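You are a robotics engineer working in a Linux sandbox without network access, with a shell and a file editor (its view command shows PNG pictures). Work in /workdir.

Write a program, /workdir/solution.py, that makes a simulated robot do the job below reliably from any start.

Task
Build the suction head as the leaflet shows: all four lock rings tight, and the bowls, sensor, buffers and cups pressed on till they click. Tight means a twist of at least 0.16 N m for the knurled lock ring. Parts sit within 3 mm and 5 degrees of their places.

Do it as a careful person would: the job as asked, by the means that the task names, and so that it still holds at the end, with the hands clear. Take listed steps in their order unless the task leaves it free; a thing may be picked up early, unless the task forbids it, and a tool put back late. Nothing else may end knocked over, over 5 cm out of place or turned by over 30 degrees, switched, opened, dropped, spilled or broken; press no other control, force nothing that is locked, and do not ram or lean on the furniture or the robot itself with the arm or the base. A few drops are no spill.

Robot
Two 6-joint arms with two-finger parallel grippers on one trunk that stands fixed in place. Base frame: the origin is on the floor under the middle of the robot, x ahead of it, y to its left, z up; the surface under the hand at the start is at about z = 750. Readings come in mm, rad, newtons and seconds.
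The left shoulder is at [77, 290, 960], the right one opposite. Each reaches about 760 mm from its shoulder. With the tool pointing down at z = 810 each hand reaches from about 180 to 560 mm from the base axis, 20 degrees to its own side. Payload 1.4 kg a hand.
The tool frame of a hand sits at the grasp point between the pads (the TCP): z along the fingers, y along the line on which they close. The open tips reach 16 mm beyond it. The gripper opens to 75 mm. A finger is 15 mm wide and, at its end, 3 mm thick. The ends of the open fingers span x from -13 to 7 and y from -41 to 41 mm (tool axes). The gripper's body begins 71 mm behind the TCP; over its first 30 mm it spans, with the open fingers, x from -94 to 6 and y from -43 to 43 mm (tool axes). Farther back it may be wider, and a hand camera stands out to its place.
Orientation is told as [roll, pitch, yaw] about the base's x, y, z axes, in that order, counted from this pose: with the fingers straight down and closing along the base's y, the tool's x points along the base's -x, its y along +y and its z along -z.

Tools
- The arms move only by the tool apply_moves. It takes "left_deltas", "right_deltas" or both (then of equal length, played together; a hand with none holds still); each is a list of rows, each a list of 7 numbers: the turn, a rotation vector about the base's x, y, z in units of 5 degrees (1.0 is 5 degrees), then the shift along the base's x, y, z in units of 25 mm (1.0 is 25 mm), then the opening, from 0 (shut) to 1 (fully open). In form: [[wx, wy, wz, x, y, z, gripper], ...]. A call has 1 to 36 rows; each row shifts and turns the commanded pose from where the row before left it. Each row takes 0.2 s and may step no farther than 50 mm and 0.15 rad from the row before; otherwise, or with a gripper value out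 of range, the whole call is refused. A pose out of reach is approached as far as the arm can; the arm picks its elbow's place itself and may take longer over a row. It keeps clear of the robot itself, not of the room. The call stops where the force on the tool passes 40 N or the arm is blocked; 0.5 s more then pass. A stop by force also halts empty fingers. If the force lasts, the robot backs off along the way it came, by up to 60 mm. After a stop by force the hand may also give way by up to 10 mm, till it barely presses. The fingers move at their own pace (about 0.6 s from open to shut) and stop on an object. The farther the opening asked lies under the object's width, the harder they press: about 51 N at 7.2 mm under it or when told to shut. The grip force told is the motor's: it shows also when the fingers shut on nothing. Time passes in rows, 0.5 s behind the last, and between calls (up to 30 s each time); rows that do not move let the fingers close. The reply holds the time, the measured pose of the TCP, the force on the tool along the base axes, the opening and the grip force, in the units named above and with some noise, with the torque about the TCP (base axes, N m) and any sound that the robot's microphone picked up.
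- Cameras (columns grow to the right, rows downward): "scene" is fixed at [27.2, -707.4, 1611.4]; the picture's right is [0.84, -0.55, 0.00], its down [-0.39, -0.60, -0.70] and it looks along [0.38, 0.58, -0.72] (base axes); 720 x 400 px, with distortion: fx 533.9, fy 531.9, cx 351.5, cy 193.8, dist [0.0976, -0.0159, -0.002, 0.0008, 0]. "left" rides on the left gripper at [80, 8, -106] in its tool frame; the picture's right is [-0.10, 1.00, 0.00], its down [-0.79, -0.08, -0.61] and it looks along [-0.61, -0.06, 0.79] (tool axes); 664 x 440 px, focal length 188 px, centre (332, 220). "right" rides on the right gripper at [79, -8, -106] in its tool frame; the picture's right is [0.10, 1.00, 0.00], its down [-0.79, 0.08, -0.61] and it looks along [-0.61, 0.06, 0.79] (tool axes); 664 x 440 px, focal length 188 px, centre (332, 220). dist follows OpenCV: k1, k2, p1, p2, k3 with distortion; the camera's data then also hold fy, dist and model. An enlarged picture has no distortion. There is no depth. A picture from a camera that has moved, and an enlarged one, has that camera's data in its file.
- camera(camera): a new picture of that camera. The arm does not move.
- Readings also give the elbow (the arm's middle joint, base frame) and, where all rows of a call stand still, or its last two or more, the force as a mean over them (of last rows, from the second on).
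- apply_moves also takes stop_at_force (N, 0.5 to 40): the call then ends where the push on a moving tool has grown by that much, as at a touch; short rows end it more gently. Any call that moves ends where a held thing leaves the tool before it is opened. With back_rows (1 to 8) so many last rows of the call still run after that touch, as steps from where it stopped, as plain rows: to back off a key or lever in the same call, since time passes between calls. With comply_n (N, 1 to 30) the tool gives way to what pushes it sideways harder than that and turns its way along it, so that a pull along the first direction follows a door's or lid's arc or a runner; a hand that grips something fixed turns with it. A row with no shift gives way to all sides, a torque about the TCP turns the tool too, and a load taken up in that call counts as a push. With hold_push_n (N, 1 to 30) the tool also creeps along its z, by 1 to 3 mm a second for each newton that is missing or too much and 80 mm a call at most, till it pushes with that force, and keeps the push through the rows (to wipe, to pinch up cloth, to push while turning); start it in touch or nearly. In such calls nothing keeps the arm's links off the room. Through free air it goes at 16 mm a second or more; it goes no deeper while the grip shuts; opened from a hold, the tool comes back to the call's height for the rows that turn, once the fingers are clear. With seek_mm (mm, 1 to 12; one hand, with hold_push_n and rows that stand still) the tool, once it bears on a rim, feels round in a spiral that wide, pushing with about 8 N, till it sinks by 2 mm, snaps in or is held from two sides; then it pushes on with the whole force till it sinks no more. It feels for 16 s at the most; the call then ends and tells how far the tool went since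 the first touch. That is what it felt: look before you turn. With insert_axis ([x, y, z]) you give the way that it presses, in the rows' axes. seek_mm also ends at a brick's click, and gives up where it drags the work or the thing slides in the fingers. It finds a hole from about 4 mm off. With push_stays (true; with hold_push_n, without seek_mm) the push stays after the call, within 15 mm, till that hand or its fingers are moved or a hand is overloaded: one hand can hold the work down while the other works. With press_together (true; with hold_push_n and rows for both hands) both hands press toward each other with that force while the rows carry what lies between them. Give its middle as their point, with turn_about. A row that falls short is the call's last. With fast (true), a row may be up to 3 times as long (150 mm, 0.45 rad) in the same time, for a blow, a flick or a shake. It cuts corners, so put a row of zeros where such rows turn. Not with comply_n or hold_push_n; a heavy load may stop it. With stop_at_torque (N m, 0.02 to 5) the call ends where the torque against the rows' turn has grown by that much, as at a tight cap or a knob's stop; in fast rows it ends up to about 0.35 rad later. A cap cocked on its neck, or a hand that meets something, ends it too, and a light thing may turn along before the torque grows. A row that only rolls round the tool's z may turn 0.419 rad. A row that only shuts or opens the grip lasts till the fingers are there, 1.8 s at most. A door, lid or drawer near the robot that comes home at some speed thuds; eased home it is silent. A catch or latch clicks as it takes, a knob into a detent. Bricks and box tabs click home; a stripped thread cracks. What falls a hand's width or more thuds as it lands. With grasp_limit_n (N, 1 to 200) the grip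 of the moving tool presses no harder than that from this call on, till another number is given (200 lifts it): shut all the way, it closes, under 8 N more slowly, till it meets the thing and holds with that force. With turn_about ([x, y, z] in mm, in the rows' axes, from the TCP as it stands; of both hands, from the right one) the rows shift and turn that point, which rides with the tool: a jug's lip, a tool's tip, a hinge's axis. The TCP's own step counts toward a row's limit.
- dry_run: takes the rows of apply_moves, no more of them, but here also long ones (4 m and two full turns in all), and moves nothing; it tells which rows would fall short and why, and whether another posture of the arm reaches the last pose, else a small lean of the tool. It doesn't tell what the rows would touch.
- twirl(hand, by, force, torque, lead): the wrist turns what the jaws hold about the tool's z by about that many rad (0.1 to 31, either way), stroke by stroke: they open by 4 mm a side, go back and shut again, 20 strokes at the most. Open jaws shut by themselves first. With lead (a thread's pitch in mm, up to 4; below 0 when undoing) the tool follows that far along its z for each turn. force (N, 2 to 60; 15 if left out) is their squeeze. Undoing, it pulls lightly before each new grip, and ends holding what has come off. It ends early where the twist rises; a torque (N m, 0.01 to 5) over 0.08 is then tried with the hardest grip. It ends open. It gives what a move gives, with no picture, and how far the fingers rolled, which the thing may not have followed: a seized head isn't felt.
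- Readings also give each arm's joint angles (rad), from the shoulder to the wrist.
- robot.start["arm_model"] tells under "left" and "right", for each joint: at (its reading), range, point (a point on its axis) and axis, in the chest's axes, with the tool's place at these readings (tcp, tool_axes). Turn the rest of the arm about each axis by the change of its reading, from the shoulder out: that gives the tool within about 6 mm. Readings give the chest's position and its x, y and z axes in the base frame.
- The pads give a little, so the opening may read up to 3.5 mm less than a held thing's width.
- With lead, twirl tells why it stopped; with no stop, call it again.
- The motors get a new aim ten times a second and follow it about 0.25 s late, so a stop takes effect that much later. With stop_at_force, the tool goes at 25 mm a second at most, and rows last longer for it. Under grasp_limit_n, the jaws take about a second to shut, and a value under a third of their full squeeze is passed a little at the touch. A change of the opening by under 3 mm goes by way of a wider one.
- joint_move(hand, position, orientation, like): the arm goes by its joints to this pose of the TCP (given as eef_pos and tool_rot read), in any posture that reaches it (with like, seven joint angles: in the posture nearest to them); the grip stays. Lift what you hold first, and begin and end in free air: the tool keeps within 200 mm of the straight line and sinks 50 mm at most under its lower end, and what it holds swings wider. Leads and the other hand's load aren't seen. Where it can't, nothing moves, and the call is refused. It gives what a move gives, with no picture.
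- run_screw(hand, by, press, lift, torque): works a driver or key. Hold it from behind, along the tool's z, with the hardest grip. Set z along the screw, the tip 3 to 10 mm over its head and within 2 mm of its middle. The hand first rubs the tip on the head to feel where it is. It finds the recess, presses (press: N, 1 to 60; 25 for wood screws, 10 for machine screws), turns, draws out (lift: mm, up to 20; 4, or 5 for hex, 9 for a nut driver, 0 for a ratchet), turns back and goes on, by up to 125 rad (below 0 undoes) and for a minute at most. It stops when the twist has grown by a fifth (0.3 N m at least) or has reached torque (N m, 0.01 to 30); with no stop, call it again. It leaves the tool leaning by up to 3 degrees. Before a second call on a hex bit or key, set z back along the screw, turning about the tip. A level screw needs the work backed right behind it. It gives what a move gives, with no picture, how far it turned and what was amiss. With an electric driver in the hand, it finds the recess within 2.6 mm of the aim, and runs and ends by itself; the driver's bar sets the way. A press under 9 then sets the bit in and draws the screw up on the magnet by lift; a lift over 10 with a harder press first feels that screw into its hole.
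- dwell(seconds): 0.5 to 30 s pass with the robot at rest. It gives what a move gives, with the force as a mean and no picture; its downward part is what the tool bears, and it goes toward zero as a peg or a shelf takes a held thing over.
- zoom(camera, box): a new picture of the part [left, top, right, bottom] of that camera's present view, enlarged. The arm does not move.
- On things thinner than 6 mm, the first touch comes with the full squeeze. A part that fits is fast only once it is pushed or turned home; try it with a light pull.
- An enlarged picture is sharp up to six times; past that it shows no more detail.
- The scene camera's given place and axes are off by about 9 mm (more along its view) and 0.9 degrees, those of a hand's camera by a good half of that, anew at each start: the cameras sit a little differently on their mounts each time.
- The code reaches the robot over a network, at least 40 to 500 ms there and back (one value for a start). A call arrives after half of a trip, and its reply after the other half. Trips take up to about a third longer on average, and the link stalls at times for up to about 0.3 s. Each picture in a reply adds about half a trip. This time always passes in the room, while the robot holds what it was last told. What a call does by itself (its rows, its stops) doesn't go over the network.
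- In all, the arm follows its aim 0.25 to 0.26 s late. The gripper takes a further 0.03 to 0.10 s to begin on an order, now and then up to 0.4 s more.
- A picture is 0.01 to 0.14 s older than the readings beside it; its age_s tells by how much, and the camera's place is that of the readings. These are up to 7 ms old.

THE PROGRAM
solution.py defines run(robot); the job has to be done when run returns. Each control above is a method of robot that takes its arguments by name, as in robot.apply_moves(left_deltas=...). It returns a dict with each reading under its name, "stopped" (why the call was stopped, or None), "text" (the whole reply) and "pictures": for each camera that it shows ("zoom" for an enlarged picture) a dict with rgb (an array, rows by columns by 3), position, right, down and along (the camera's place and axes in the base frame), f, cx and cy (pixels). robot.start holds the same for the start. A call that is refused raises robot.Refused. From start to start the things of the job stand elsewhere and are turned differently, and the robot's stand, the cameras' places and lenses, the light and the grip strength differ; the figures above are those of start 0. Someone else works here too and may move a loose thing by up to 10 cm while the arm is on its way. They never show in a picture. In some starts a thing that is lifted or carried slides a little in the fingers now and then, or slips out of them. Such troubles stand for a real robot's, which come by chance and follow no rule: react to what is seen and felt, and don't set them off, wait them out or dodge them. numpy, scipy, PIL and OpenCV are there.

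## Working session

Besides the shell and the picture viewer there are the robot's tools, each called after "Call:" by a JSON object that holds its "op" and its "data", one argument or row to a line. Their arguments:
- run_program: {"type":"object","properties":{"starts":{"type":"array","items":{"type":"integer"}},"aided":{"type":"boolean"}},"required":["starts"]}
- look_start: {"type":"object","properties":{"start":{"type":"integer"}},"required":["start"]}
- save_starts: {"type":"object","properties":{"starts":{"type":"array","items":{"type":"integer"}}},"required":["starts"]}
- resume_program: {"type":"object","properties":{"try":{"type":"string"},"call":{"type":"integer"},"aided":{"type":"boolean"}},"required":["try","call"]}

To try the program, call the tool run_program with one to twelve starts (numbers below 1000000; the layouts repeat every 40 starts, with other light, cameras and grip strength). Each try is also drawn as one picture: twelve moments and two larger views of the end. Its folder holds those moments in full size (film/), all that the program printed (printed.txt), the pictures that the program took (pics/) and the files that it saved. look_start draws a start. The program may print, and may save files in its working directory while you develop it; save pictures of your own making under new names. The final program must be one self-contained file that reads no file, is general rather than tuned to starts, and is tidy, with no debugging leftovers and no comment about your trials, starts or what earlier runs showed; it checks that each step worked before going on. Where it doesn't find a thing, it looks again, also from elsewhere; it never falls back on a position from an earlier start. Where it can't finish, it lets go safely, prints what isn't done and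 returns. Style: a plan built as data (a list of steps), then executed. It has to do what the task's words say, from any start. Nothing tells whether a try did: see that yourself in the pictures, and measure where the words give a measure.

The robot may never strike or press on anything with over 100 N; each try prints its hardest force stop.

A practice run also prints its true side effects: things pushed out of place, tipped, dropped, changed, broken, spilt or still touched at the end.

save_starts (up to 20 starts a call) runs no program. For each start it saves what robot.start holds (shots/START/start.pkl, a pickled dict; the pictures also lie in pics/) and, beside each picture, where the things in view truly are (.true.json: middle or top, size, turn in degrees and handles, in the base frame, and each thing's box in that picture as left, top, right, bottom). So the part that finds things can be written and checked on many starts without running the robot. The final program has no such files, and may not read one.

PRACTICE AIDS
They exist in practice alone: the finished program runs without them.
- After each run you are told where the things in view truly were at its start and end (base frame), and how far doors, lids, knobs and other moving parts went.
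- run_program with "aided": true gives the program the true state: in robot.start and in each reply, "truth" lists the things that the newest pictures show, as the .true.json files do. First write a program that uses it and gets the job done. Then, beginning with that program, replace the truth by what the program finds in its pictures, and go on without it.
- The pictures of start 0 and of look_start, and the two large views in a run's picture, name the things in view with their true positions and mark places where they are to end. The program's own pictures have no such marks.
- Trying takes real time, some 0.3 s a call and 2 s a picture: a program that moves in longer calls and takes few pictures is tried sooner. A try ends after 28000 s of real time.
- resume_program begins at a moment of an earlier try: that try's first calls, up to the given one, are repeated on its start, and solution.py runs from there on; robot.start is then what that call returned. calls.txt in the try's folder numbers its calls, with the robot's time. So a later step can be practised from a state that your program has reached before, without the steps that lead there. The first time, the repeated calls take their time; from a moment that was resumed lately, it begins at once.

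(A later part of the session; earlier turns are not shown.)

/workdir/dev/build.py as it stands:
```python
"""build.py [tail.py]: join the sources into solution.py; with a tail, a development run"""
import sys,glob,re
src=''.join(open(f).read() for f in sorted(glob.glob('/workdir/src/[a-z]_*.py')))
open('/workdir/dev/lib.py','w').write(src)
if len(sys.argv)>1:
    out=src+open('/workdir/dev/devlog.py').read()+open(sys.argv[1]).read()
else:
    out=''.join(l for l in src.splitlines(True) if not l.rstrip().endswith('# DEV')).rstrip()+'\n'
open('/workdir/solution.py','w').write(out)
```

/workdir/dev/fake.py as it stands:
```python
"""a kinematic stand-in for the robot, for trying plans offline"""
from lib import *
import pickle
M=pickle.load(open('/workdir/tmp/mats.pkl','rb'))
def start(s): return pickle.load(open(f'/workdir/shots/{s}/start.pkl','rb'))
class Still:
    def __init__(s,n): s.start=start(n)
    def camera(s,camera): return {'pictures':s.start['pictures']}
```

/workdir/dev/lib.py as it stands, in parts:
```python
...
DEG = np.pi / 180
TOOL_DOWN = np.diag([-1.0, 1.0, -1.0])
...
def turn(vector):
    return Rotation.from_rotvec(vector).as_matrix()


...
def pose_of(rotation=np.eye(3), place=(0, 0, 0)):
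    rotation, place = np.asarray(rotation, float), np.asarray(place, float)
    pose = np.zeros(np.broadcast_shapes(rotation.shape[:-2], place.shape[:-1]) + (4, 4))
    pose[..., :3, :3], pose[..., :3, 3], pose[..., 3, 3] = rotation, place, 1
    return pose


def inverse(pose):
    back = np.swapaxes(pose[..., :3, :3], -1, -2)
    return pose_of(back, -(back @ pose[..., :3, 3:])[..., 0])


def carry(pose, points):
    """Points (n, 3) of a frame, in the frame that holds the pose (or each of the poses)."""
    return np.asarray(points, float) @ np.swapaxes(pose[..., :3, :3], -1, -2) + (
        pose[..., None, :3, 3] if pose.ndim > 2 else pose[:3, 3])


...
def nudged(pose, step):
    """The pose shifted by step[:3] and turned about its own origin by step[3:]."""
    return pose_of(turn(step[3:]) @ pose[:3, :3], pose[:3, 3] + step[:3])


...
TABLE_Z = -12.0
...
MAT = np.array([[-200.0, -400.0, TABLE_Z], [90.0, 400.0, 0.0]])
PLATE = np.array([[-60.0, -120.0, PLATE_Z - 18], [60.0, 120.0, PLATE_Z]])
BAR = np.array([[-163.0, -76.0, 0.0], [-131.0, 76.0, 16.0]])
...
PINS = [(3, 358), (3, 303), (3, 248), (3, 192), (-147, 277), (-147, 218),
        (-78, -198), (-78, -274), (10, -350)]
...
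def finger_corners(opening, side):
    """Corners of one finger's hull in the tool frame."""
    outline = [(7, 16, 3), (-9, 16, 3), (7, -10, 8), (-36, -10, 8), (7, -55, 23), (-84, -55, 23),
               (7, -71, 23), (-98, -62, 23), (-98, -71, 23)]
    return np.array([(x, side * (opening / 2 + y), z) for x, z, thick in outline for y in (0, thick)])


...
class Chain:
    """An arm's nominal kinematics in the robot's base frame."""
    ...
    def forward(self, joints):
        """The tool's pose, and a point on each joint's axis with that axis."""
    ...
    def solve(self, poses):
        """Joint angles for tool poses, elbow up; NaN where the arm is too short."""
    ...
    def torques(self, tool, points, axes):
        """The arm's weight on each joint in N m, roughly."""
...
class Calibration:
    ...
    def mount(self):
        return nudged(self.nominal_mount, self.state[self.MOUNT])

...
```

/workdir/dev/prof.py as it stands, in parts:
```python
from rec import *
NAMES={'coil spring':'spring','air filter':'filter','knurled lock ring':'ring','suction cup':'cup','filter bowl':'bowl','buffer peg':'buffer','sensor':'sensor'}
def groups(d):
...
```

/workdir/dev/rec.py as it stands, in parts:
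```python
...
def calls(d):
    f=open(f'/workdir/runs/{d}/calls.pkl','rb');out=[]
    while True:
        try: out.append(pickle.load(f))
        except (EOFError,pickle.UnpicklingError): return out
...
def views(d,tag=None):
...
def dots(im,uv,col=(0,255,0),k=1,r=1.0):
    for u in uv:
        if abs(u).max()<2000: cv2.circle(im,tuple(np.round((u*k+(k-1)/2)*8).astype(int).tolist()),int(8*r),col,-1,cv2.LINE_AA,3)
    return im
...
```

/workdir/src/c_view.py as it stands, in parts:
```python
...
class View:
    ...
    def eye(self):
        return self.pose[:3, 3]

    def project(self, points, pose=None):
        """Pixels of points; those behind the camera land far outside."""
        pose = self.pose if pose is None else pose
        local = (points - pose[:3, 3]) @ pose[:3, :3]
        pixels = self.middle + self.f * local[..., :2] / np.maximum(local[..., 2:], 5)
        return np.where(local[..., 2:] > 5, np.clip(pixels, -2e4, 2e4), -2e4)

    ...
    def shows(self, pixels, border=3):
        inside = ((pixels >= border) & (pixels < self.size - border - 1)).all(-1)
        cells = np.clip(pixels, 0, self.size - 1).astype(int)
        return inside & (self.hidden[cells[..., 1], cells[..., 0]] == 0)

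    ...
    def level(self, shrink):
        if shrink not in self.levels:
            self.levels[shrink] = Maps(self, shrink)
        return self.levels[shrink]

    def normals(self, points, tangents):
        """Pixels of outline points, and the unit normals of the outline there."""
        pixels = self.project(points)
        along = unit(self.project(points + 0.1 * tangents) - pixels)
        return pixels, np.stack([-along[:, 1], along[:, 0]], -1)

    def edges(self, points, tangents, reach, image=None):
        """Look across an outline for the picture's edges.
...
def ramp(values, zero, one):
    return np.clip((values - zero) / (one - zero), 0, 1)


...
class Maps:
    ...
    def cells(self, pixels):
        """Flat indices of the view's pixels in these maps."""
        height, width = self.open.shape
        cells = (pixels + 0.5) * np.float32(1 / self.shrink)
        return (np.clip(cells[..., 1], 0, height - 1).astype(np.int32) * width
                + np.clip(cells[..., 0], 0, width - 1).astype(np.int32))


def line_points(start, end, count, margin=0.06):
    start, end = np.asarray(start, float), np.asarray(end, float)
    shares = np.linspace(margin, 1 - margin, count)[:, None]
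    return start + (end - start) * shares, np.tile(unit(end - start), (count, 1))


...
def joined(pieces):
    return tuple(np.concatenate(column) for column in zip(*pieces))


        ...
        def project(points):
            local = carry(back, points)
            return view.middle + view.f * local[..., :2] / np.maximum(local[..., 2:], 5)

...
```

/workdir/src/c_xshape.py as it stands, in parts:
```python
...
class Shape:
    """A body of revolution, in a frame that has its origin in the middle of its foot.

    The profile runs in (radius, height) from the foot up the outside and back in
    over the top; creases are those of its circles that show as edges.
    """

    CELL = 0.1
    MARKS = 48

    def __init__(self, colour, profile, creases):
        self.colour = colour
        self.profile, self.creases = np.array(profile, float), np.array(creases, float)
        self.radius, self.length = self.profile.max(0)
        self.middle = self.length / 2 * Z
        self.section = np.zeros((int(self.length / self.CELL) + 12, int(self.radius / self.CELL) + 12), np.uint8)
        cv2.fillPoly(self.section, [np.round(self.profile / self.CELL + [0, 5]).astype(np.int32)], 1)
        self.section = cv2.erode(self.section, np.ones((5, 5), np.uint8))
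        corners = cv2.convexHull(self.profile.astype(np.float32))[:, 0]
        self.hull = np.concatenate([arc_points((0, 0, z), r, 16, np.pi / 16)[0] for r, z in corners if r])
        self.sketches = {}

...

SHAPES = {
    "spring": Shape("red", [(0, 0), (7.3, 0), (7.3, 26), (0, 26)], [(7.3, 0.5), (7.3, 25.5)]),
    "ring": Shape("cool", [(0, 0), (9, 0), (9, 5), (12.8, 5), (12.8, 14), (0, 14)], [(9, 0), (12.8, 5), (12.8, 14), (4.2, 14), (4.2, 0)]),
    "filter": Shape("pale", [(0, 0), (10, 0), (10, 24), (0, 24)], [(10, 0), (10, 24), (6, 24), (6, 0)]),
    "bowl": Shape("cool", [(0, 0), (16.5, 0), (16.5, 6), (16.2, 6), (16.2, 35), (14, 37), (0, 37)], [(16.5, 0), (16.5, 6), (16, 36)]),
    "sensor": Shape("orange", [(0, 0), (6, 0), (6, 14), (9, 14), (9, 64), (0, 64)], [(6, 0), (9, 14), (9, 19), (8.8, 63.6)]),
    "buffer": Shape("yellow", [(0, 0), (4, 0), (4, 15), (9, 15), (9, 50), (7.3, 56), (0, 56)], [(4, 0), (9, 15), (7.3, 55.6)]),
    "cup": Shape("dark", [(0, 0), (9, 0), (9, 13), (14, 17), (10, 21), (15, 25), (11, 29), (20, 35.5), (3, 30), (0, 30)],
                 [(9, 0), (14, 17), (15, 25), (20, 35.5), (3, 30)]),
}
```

View /workdir/tmp/a.png

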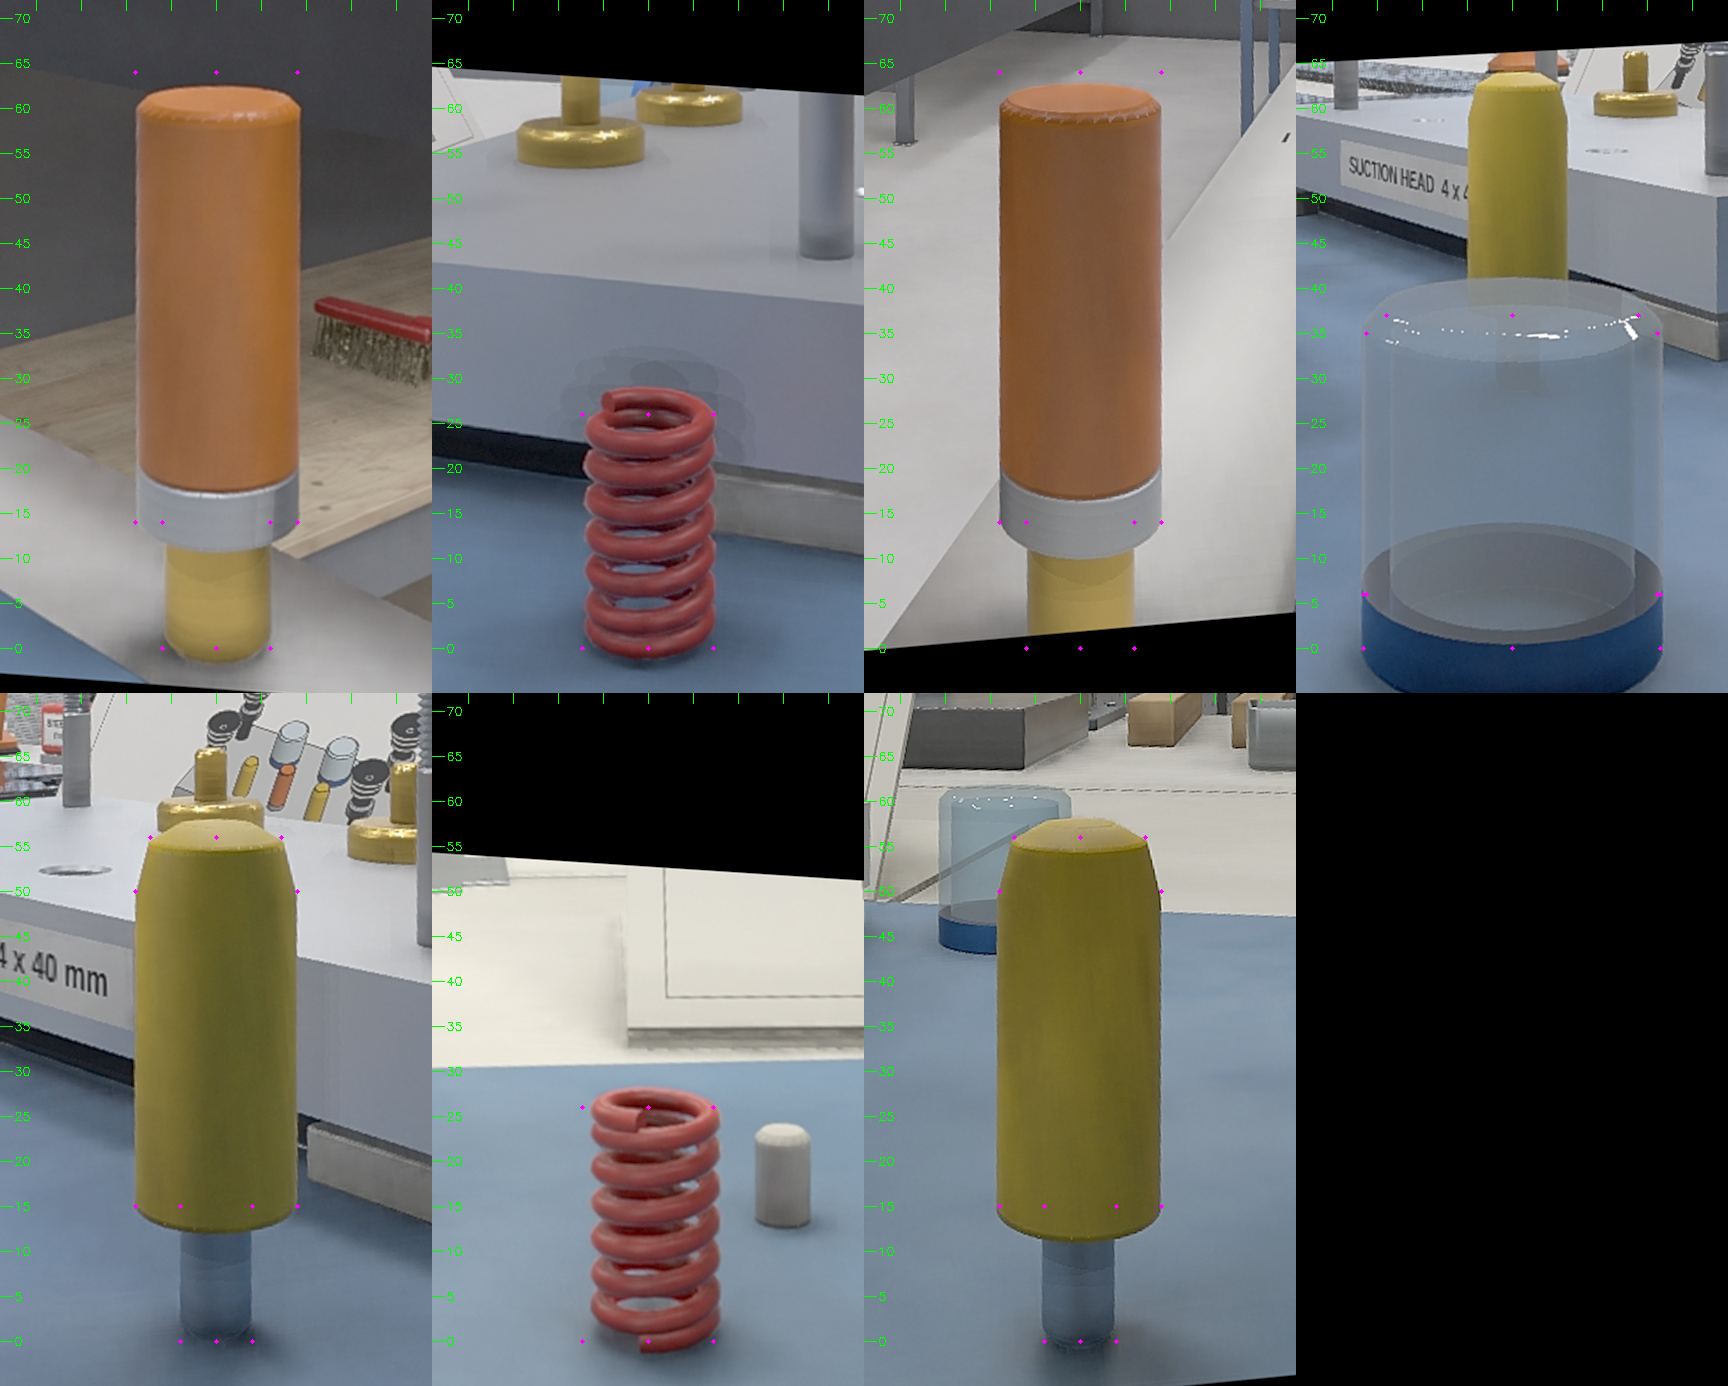

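```bash
cd /workdir && python3 - <<'EOF'
import re
s=open('src/c_xshape.py').read()
i=s.index('SHAPES = {')
s=s[:i]+'''SHAPES = {
    "spring": Shape("red", [(7.25, 0), (7.25, 26)], [(7.25, 0.5), (7.25, 25.5)]),
    "ring": Shape("cool", [(8, 0), (8, 3.5), (12.9, 3.5), (12.9, 15)],
                  [(8, 0), (12.7, 3.5), (12.7, 15), (4.3, 15), (4.3, 0)]),
    "filter": Shape("pale", [(9.4, 0), (10, 0.6), (10, 23.4), (9.4, 24)],
                    [(10, 0.6), (10, 23.4), (4.4, 23), (4.4, 1), (9.4, 24), (9.4, 0)]),
    "bowl": Shape("cool", [(16.5, 0), (16.5, 35), (14.5, 37)], [(16.5, 0), (16.5, 6), (16.3, 35.5)]),
    "sensor": Shape("orange", [(4.9, 0), (5.9, 1), (5.9, 14), (9, 14), (9, 59), (8, 60)],
                    [(5.6, 0.4), (9, 14), (9, 20), (8.8, 59.4)]),
    "buffer": Shape("yellow", [(3.2, 0), (4, 0.8), (4, 14), (9, 14), (9, 47), (7.4, 54.3), (4, 56)],
                    [(3.7, 0.3), (9, 14), (7.4, 54.3)]),
    "cup": Shape("dark", [(10, 0), (10, 14.5), (15.5, 18.5), (11, 22), (16.5, 26), (11.5, 29.5), (20, 35), (20, 36)],
                 [(10, 0), (15.5, 18.5), (16.5, 26), (20, 35.6)]),
}
'''
s=s.replace('''        self.profile, self.creases = np.array(profile, float), np.array(creases, float)
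''','''        self.profile = np.array([(0, 0), *profile, (0, profile[-1][1])], float)
        self.creases = np.array(creases, float)
''').replace('''    The profile runs in (radius, height) from the foot up the outside and back in
    over the top; creases are those of its circles that show as edges.''','''    The profile runs in (radius, height) from the foot up the outside; creases are
    those of its circles that show as edges.''')
open('src/c_xshape.py','w').write(s)
EOF
python3 dev/build.py; cd dev; cat > stiff.py <<'EOF'
from rec import *
rows=[]
for d in ('010_start0','010_start2','011_start1','011_start11'):
    C=calls(d);st=dict(C[0][2])
    for h in('left','right'):
        ch=Chain(st,h)
        def pose(r): return pose_of(Rotation.from_euler("xyz", r[h+"_tool_rot"]).as_matrix()@TOOL_DOWN, r[h+"_eef_pos"])
        cmd=pose(st)
        for name,a,r in C[1:]:
            if name=='apply_moves' and h+'_deltas' in a:
                for row in a[h+'_deltas']:
                    cmd=nudged(cmd,np.r_[np.array(row[3:6])*25,np.array(row[:3])*5*DEG])
                if r['stopped']: break
                q=np.array(r[h+'_joint angles'])[Chain.JOINTS];T,pts,ax=ch.forward(q)
                F=np.array(r[h+'_force']);M=np.array(r[h+'_ft_torque'])
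                tau=(ax*(np.cross(T[:3,3]-pts,F)/1000+M)).sum(1)
                rows.append((d,h,ch.solve(cmd)-ch.solve(pose(r)),tau,ch.torques(T,pts,ax),q))
for d in ('010_start0','010_start2','011_start1','011_start11'):
  for h in('left','right'):
    R=[r for r in rows if r[0]==d and r[1]==h];e=np.array([r[2] for r in R]);t=np.array([r[3] for r in R]);g=np.array([r[4] for r in R])
    o=[]
    for j in range(6):
        A=np.c_[e[:,j],g[:,j],np.ones(len(e))];c=np.linalg.lstsq(A,t[:,j],rcond=None)[0];o.append('%6.1f g%5.2f %5.2f (%.2f)'%(*c,np.std(t[:,j]-A@c)))
    print(d[4:],h[0],len(R),' |'.join(o))
EOF
python3 stiff.py
```

```text
start0 l 38    1.6 g 0.00  0.04 (0.64) | -13.9 g 0.06 -0.65 (0.90) | -29.6 g 1.35 -7.76 (1.52) |  -2.4 g 0.19 -0.11 (1.29) | -10.5 g-0.01 -0.05 (0.23) |  -9.6 g-0.16  0.03 (0.22)
start0 r 46  -23.7 g 0.00 -0.09 (0.31) |  -2.3 g 0.23 -2.43 (0.85) | -49.0 g 1.04 -5.64 (1.43) |  15.3 g-0.88  0.77 (1.13) |  -2.9 g-0.01 -0.01 (0.10) |  -1.2 g 3.50 -0.03 (0.06)
start2 l 41  -28.3 g 0.00  0.01 (0.53) |  40.8 g 0.05 -0.57 (1.01) | -22.6 g-0.29  1.51 (1.81) | -41.1 g-1.29  0.57 (1.56) |  -9.7 g 0.17 -0.02 (0.14) |  -8.5 g-0.34  0.01 (0.17)
start2 r 42   -1.8 g 0.00  0.05 (0.26) |  -6.5 g 0.01 -0.10 (0.44) |  -5.9 g 0.11 -0.52 (0.92) |  -0.9 g-0.64  0.30 (0.59) |   0.3 g 0.02 -0.03 (0.10) |  -0.0 g 1.05  0.01 (0.04)
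start1 l 67  -41.0 g 0.00 -0.08 (0.31) |  13.4 g 0.07 -0.84 (0.91) | -46.5 g-0.25  0.84 (1.42) |  42.7 g 0.16 -0.30 (1.32) |   0.2 g 0.11  0.01 (0.11) |  -2.8 g-0.20 -0.01 (0.06)
start1 r 75  -35.5 g 0.00  0.02 (0.26) | -16.9 g 0.02 -0.22 (0.52) | -95.8 g-0.01  0.35 (0.71) |  27.0 g 0.07  0.17 (0.68) |   0.3 g-0.26 -0.03 (0.12) |  -6.2 g-0.51  0.01 (0.06)
start11 l 71  -51.5 g 0.00  0.10 (0.47) |  17.0 g 0.18 -2.04 (0.99) | -52.5 g 0.94 -4.83 (1.34) |  56.5 g 0.65  0.11 (1.38) |  -1.7 g-0.16  0.01 (0.15) |  -0.3 g 0.48 -0.01 (0.16)
start11 r 69  -45.3 g 0.00  0.10 (0.33) |   9.8 g 0.11 -1.16 (0.93) | -11.8 g 0.04 -0.04 (1.43) |   2.3 g-0.57  0.39 (1.41) |  -4.8 g-0.69 -0.02 (0.10) |  -7.7 g-0.45  0.01 (0.07)
```

```bash
cd /workdir/dev && cat > fing.py <<'EOF'
from rec import *
out=[]
for d in ('011_start1',):
    for v in views(d,'fingers'):
        if v.hand!='left' and v.width>10 and v.width<70: continue
        im=np.clip(255*(v.rgb/255.)**0.55,0,255).astype(np.uint8)
        for side in(-1,1): dots(im,v.project(finger_corners(v.width,side),v.mount),r=2)
        print(v.hand,v.width,v.f,v.mount[:3,3]);out.append(im)
im=np.vstack([np.hstack(out[i:i+3]) for i in range(0,6,3)])
cv2.imwrite('/workdir/tmp/a.png',im[...,::-1])
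EOF
python3 fing.py
```

```text
left 75.0 794.2 [  82.83    8.62 -109.14]
left 45.3 807.0 [  82.83    8.62 -109.13]
left 20.0 817.5 [  82.82    8.62 -109.12]
left 0.0 826.7 [  82.82    8.63 -109.11]
right 75.1 723.0 [ 77.3   -5.24 -97.2 ]
right 0.2 750.8 [ 77.3   -5.24 -97.2 ]
```

View /workdir/tmp/a.png

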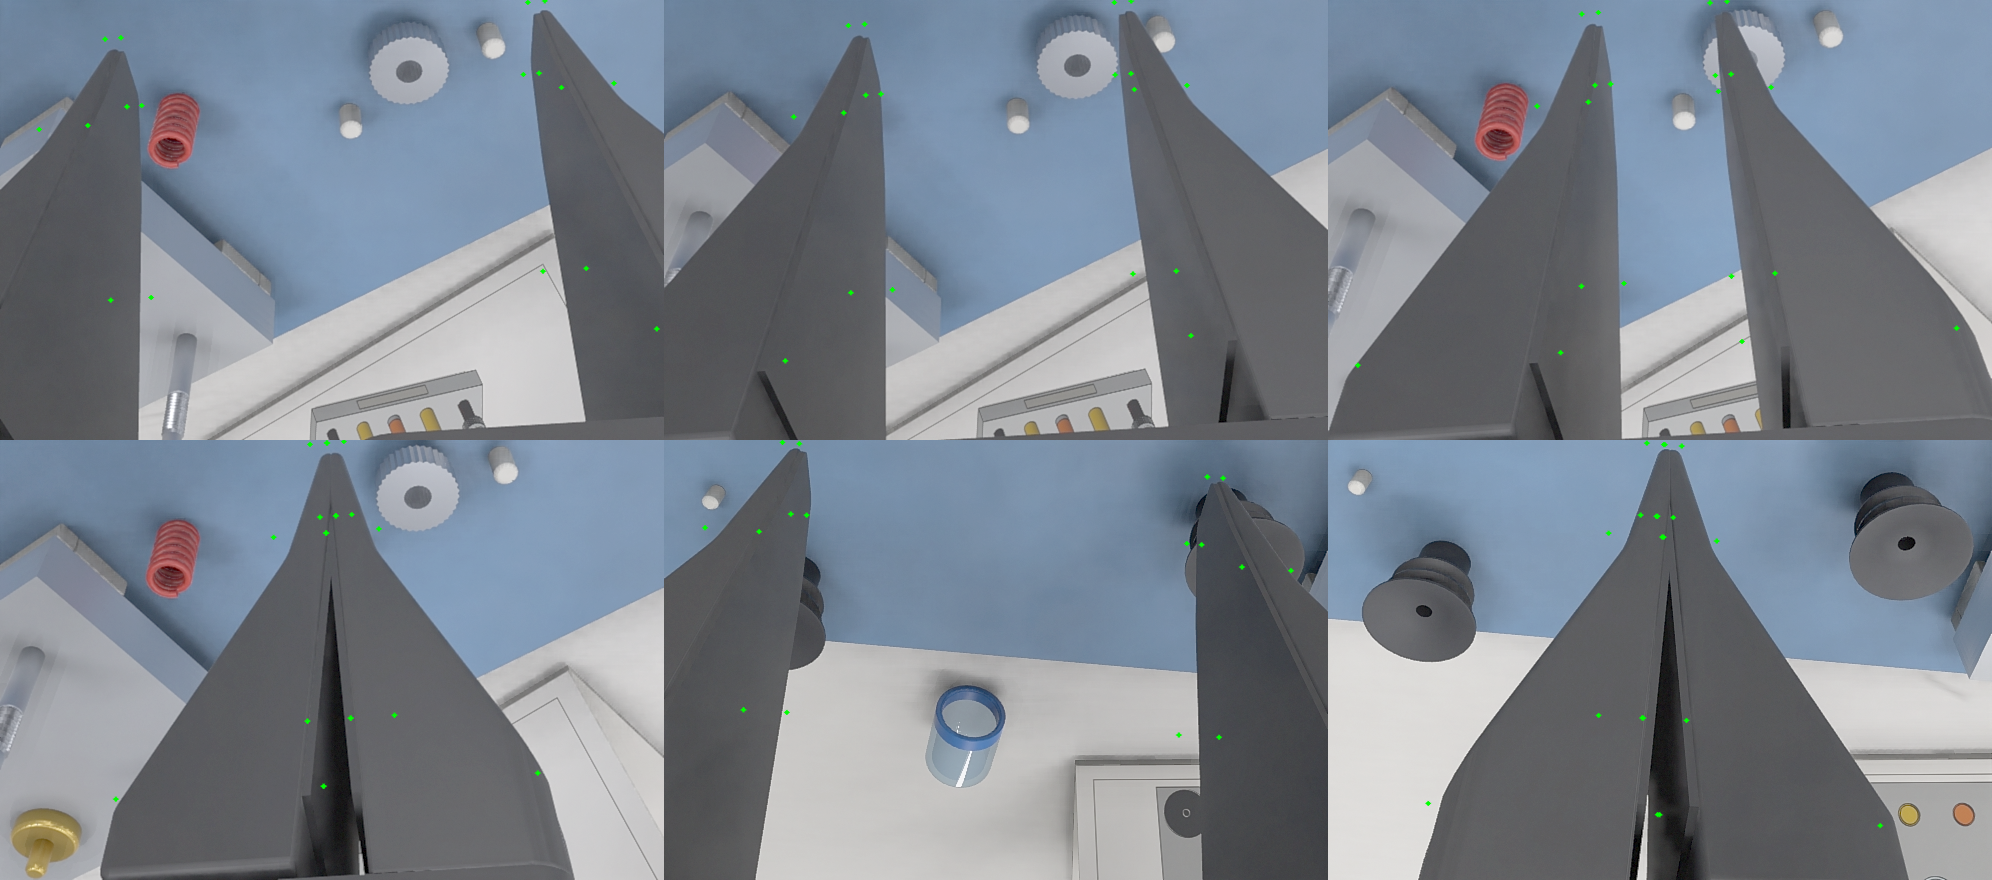

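```bash
cd /workdir/dev && cat > fing2.py <<'EOF'
from rec import *
from scipy.optimize import least_squares
V=[v for d in ('011_start1','011_start11') for v in views(d,'fingers')]
print(len(V))
for v in V: v.hidden[:]=0; v.mount0=v.mount.copy(); v.pose=v.mount.copy()
def lines(p):
    xa,ya0,ya1,yb0,yb1,xi,xj,xk=p
    return [((xa,ya0,14),(xa,ya1,-8),8),((xa,yb0,-14),(xa,yb1,-40),8),((xa,0.8,16),(xa,1.8,16),3),((xa-2,0,16),(xi,0,16),4),((xj,0,8),(xk,0,-30),6)]
def outline(p,w):
    return joined([line_points(np.array(a)*[1,s,1]+[0,s*w/2,0],np.array(b)*[1,s,1]+[0,s*w/2,0],n) for s in(-1,1) for i,(a,b,n) in enumerate(lines(p)) if i<3 or w>40])
p=np.array([5.3,2.8,6.5,8,17,-7,-16,-54.]);S=np.zeros((len(V)//4,6))
for reach in (14,10,7,5,4,3,3):
    obs=[]
    for i,v in enumerate(V):
        v.pose=nudged(v.mount0,S[i//4]);P,T=outline(p,v.width);off,st,_=v.edges(P,T,reach);u,n=v.normals(P,T);obs.append((u+off[:,None]*n,n,ramp(st,1,4)))
    def f(x):
        r=[]
        for i,(v,(u,n,w)) in enumerate(zip(V,obs)):
            r.append(((v.project(outline(x[:8],v.width)[0],nudged(v.mount0,x[8+i//4*6:14+i//4*6]))-u)*n).sum(1)*w)
        return np.concatenate(r+[(x[8:].reshape(-1,6)/[1,1,1.5,.004,.004,.004]).ravel()])
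    o=least_squares(f,np.r_[p,S.ravel()],loss='cauchy',f_scale=reach/5);p,S=o.x[:8],o.x[8:].reshape(-1,6);print(p,np.percentile(abs(o.fun),[50,80,95]))
print(S*[1,1,1,57,57,57])
out=[]
for i in (0,3,4,8,12,13):
    v=V[i];v.pose=nudged(v.mount0,S[i//4]);out.append(dots(np.clip(255*(v.rgb/255.)**0.55,0,255).astype(np.uint8),v.project(outline(p,v.width)[0]),r=1.5))
cv2.imwrite('/workdir/tmp/a.png',np.vstack([np.hstack(out[i:i+3]) for i in range(0,6,3)])[...,::-1])
EOF
python3 fing2.py
```

```text
16
[ 13.42   2.83   5.93   7.1   16.69  26.53  -7.95 -35.72] [0.91 2.6  5.  ]
[ 14.96   2.9    5.68   6.64  16.25 250.81  -7.04 -34.47] [0.86 2.49 3.85]
[    12.98      2.22      5.64      7.07     17.21 257035.43    -10.98    -37.55] [0.7  2.62 3.91]
[       12.82         2.13         5.64         7.05        17.19 -15936196.89       -11.29       -37.66] [0.52 2.65 4.11]
[ 1.27e+01  2.10e+00  5.61e+00  7.05e+00  1.72e+01  8.92e+08 -1.13e+01 -3.78e+01] [0.39 2.05 3.81]
[ 1.27e+01  2.06e+00  5.60e+00  7.01e+00  1.71e+01  4.46e+09 -1.12e+01 -3.80e+01] [0.19 1.15 2.79]
[ 1.27e+01  2.05e+00  5.60e+00  7.00e+00  1.71e+01 -4.07e+10 -1.13e+01 -3.81e+01] [0.19 1.09 2.45]
[[ 0.19 -1.3   1.84 -0.28  2.25  0.13]
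 [ 0.47  0.09 -0.08  0.31  2.35  0.39]
 [-0.43 -0.34  0.54 -0.22  2.31  0.01]
 [-1.81  1.72 -0.04  0.08  2.29  0.35]]
```

View /workdir/tmp/a.png

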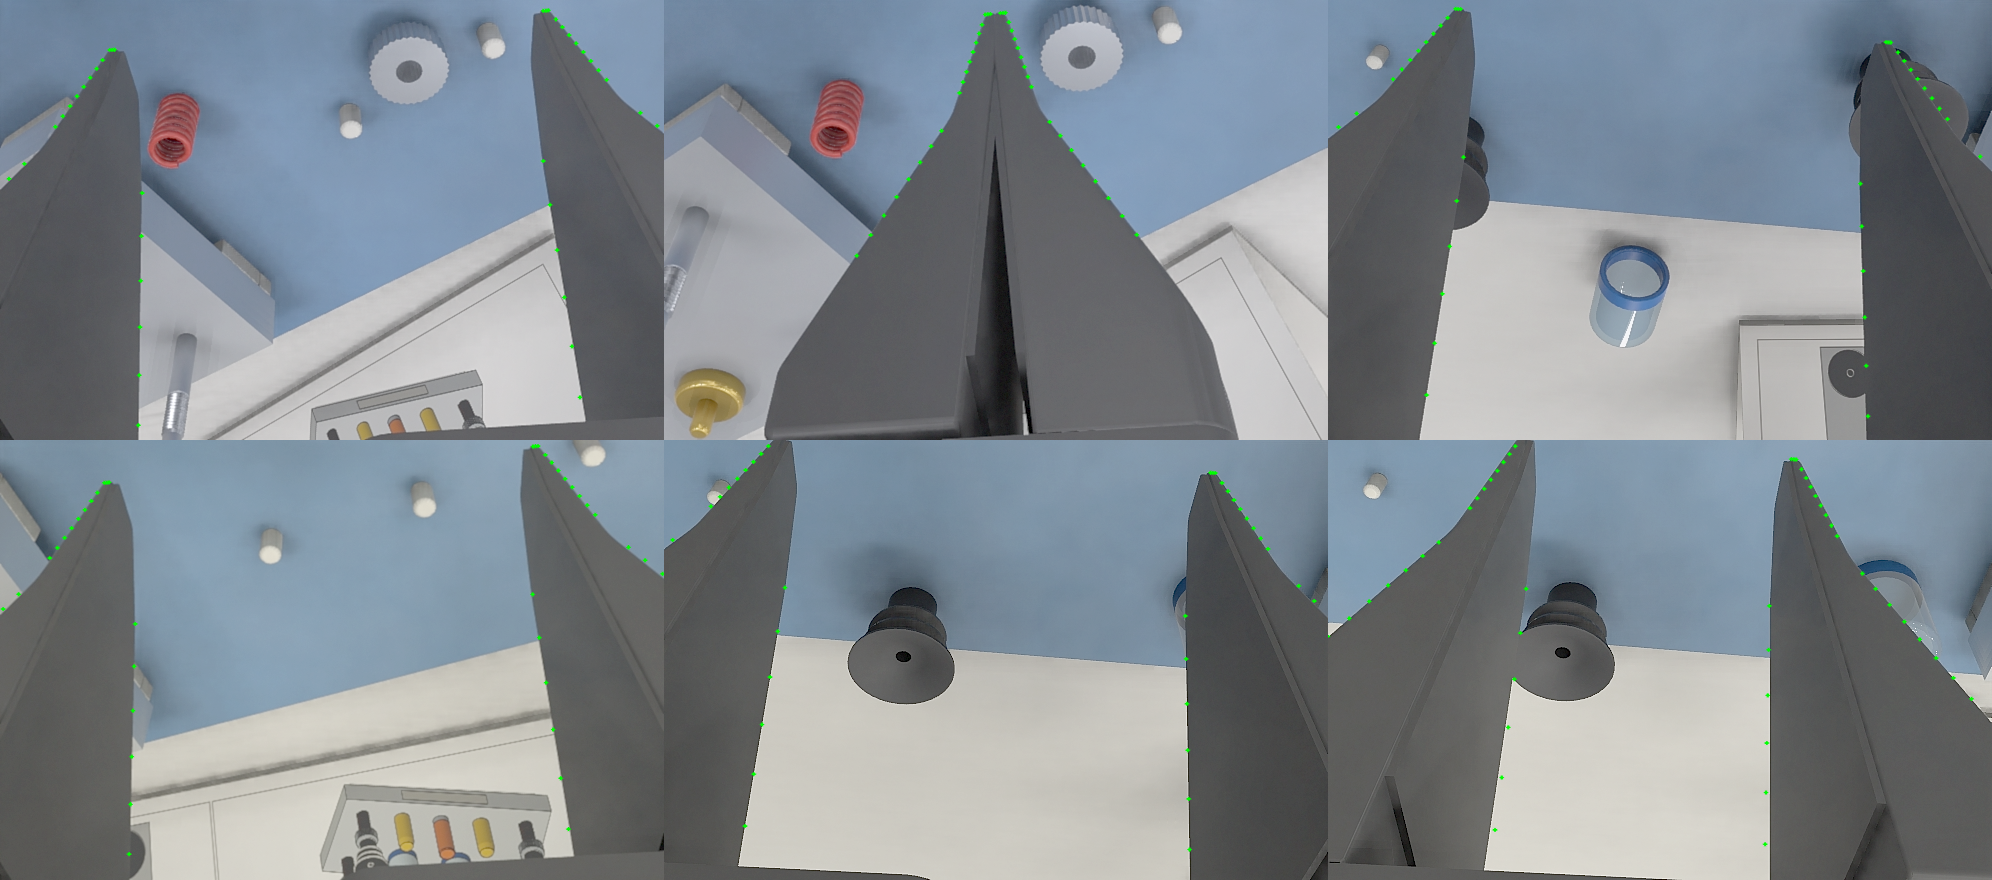

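```bash
cd /workdir/dev && python3 - <<'EOF'
s=open('fing2.py').read()
s=s.replace('''    xa,ya0,ya1,yb0,yb1,xi,xj,xk=p
    return [((xa,ya0,14),(xa,ya1,-8),8),((xa,yb0,-14),(xa,yb1,-40),8),((xa,0.8,16),(xa,1.8,16),3),((xa-2,0,16),(xi,0,16),4),((xj,0,8),(xk,0,-30),6)]''',
'''    return [((p[0],p[1],14),(p[2],p[3],-8),8),((p[4],p[5],-15),(p[6],p[7],-35),8),((p[8],0.8,16),(p[8],1.8,16),3),((2,p[9],16),(-6,p[10],16),4),((p[11],p[12],8),(p[13],p[14],-20),6)]''')
s=s.replace("p=np.array([5.3,2.8,6.5,8,17,-7,-16,-54.])","p=p0=np.array([5.3,2.6,5.5,6,6,8,6,16,5.3,0,0,-16,0,-44,0.])").replace('x[:8]','x[:15]').replace('8+i//4*6:14+i//4*6','15+i//4*6:21+i//4*6').replace('x[8:]','x[15:]')
s=s.replace("[(x[15:].reshape(-1,6)/[1,1,1.5,.004,.004,.004]).ravel()])","[(x[15:].reshape(-1,6)/[1,1,1.5,.004,.004,.004]).ravel(),(x[:15]-p0)/3]+[x[15:].reshape(-1,6).mean(0)/[1,1,1.5,.004,.004,.004]/6]*60)")
open('fing2.py','w').write(s)
EOF
python3 fing2.py
```

```text
16
[  8.     1.86   7.86   5.78   8.31   7.01  10.33  13.9    5.91  -0.04   0.11 -11.18  -0.23 -38.1    1.43] [0.35 1.78 3.46]
[  7.86   1.8    8.23   5.49   8.46   6.72  10.06  14.01   5.92  -0.01   0.11 -13.08  -0.06 -36.79   1.19] [0.37 1.44 3.4 ]
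[  7.89   1.72   8.36   5.31   8.66   6.46   9.97  13.96   5.83   0.02   0.14 -12.7   -0.13 -37.19   1.28] [0.29 1.34 3.6 ]
[  7.94   1.63   8.31   5.28   8.94   6.24   9.92  13.96   5.82   0.03   0.16 -12.31  -0.18 -37.16   1.27] [0.25 1.3  3.66]
[  8.     1.58   8.31   5.25   9.22   6.08   9.9   13.97   5.87   0.04   0.16 -12.1   -0.21 -37.19   1.27] [0.17 1.21 3.39]
[  8.07   1.54   8.32   5.25   9.37   6.02   9.97  13.94   5.96   0.04   0.17 -11.86  -0.25 -37.24   1.3 ] [0.13 0.72 2.42]
[  8.05   1.54   8.34   5.26   9.38   6.03   9.98  13.94   5.99   0.03   0.16 -11.9   -0.25 -37.28   1.31] [0.13 0.68 2.31]
[[ 0.41 -1.66  1.72 -0.41 -0.07  0.02]
 [ 0.31  0.15 -0.39  0.32  0.01  0.44]
 [-0.27 -0.75  0.38 -0.36  0.02 -0.14]
 [-2.08  1.82 -0.17  0.09  0.02  0.39]]
```

```bash
cd /workdir/dev && cat > where.py <<'EOF'
from fake import *
import json
np.set_printoptions(precision=0,suppress=True,linewidth=200)
im=np.full((560,1300,3),255,np.uint8)
def px(p): return (int(650-p[1]*1.2),int(230-p[0]*1.2))
for b in (MAT,PLATE,BAR): cv2.rectangle(im,px(b[0]),px(b[1]),(0,0,0))
for p in PINS: cv2.circle(im,px(p),4,(0,0,0))
col={'coil spring':(0,0,255),'air filter':(180,180,180),'knurled lock ring':(255,0,0),'suction cup':(0,0,0),'filter bowl':(255,200,0),'buffer peg':(0,200,255)}
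for s in range(20):
    T=json.load(open(f'/workdir/shots/{s}/pics/000_scene.true.json'))['things'];m=M[s]
    P=[carry(inverse(m),t['centre']) for t in T]
    for t,p in zip(T,P):
        cv2.circle(im,px(p),5,col[t['name']],-1 if t['tilt']<5 else 1)
        if t['tilt']>=5: cv2.putText(im,'%d:%d'%(s,t['tilt']),px(p+[5,-5,0]),0,0.4,(0,120,0))
    gaps=sorted((np.hypot(*(P[i]-P[j])[:2])-T[i]['size'][0]/2-T[j]['size'][0]/2) for i in range(len(T)) for j in range(i))
    print(s,np.array(gaps[:4]),end=';')
cv2.imwrite('/workdir/tmp/a.png',im)
EOF
python3 where.py
```

```text
0 [24. 27. 41. 41.];1 [35. 49. 56. 59.];2 [29. 35. 41. 43.];3 [21. 34. 48. 52.];4 [30. 33. 43. 61.];5 [30. 34. 38. 40.];6 [20. 22. 27. 33.];7 [24. 31. 36. 42.];8 [24. 26. 33. 34.];9 [37. 41. 44. 45.];10 [38. 39. 49. 51.];11 [18. 25. 31. 34.];12 [34. 34. 42. 49.];13 [30. 34. 35. 46.];14 [19. 28. 36. 44.];15 [24. 28. 33. 36.];16 [24. 33. 36. 38.];17 [21. 25. 37. 41.];18 [20. 24. 26. 26.];19 [27. 30. 33. 39.];
```

View /workdir/tmp/a.png

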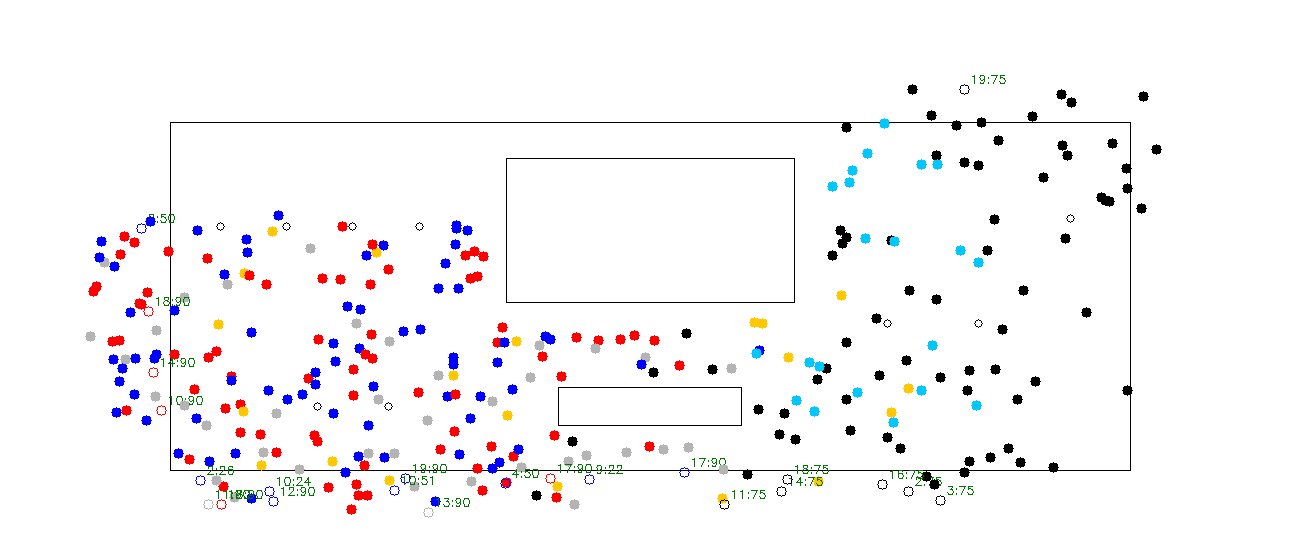

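```bash
cd /workdir/dev && cat > leaf.py <<'EOF'
from rec import *
import sys
def outline(W,H,lean):
    up=turn(lean*DEG*Y)@Z
    c=[-W/2*Y,W/2*Y,W/2*Y+H*up,-W/2*Y+H*up]
    return joined([line_points(a,b,20) for a,b in zip(c,c[1:]+c[:1])])
def fit(V,W=415,H=300,lean=28):
    P,T=outline(W,H,lean);g=np.random.default_rng(0);mean=np.array([150,35,0.]);sp=np.array([40,50,.12])
    for k in range(7):
        tr=mean+g.standard_normal((3000 if k==0 else 300,3))*sp*(1 if k==0 else 0.25*0.6**k);tr[0]=mean
        poses=pose_of(turn(tr[:,2:]*Z),np.c_[tr[:,:2],np.full(len(tr),TABLE_Z)]);pts=carry(poses,P);sc=0
        for v in V:
            m=v.level(2 if k<3 else 1);u,n=v.normals(pts[0],T);a=np.round(np.arctan2(n[:,1],n[:,0])*8/np.pi).astype(int)%8
            c=m.cells(v.project(pts));sc=sc+(m.near.ravel()[c*8+a]*m.open.ravel()[c]).sum(1)/255
        mean=tr[np.argmax(sc)]
    return mean,sc.max(),pts[np.argmax(sc)]
out=[]
for d in ('010_start0','010_start2','010_start18','011_start1','011_start11'):
    V=[v for v in views(d,'wide') if v.eye[2]>220][:8]
    r=[(fit(V,W,H,l),W,H,l) for W in(410,416,422) for H in (300,) for l in(26,28,30)]
    (m,s,pts),W,H,l=max(r,key=lambda x:x[0][1]);print(d,len(V),m,round(s),W,H,l)
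    v=max(V,key=lambda v:v.shows(v.project(pts)).sum());out.append(dots(v.rgb.copy(),v.project(pts),r=1.5))
out.append(out[0]*0)
cv2.imwrite('/workdir/tmp/a.png',np.vstack([np.hstack(out[i:i+3]) for i in range(0,6,3)])[...,::-1])
EOF
python3 leaf.py
```

```text
010_start0 8 [121.88  58.59   0.04] 130 410 300 28
010_start2 8 [141.47 -18.6    0.13] 145 416 300 30
010_start18 8 [150.84  38.79  -0.08] 166 410 300 28
011_start1 8 [143.99  20.83   0.14] 165 416 300 28
011_start11 8 [136.99 102.97  -0.06] 155 410 300 28
```

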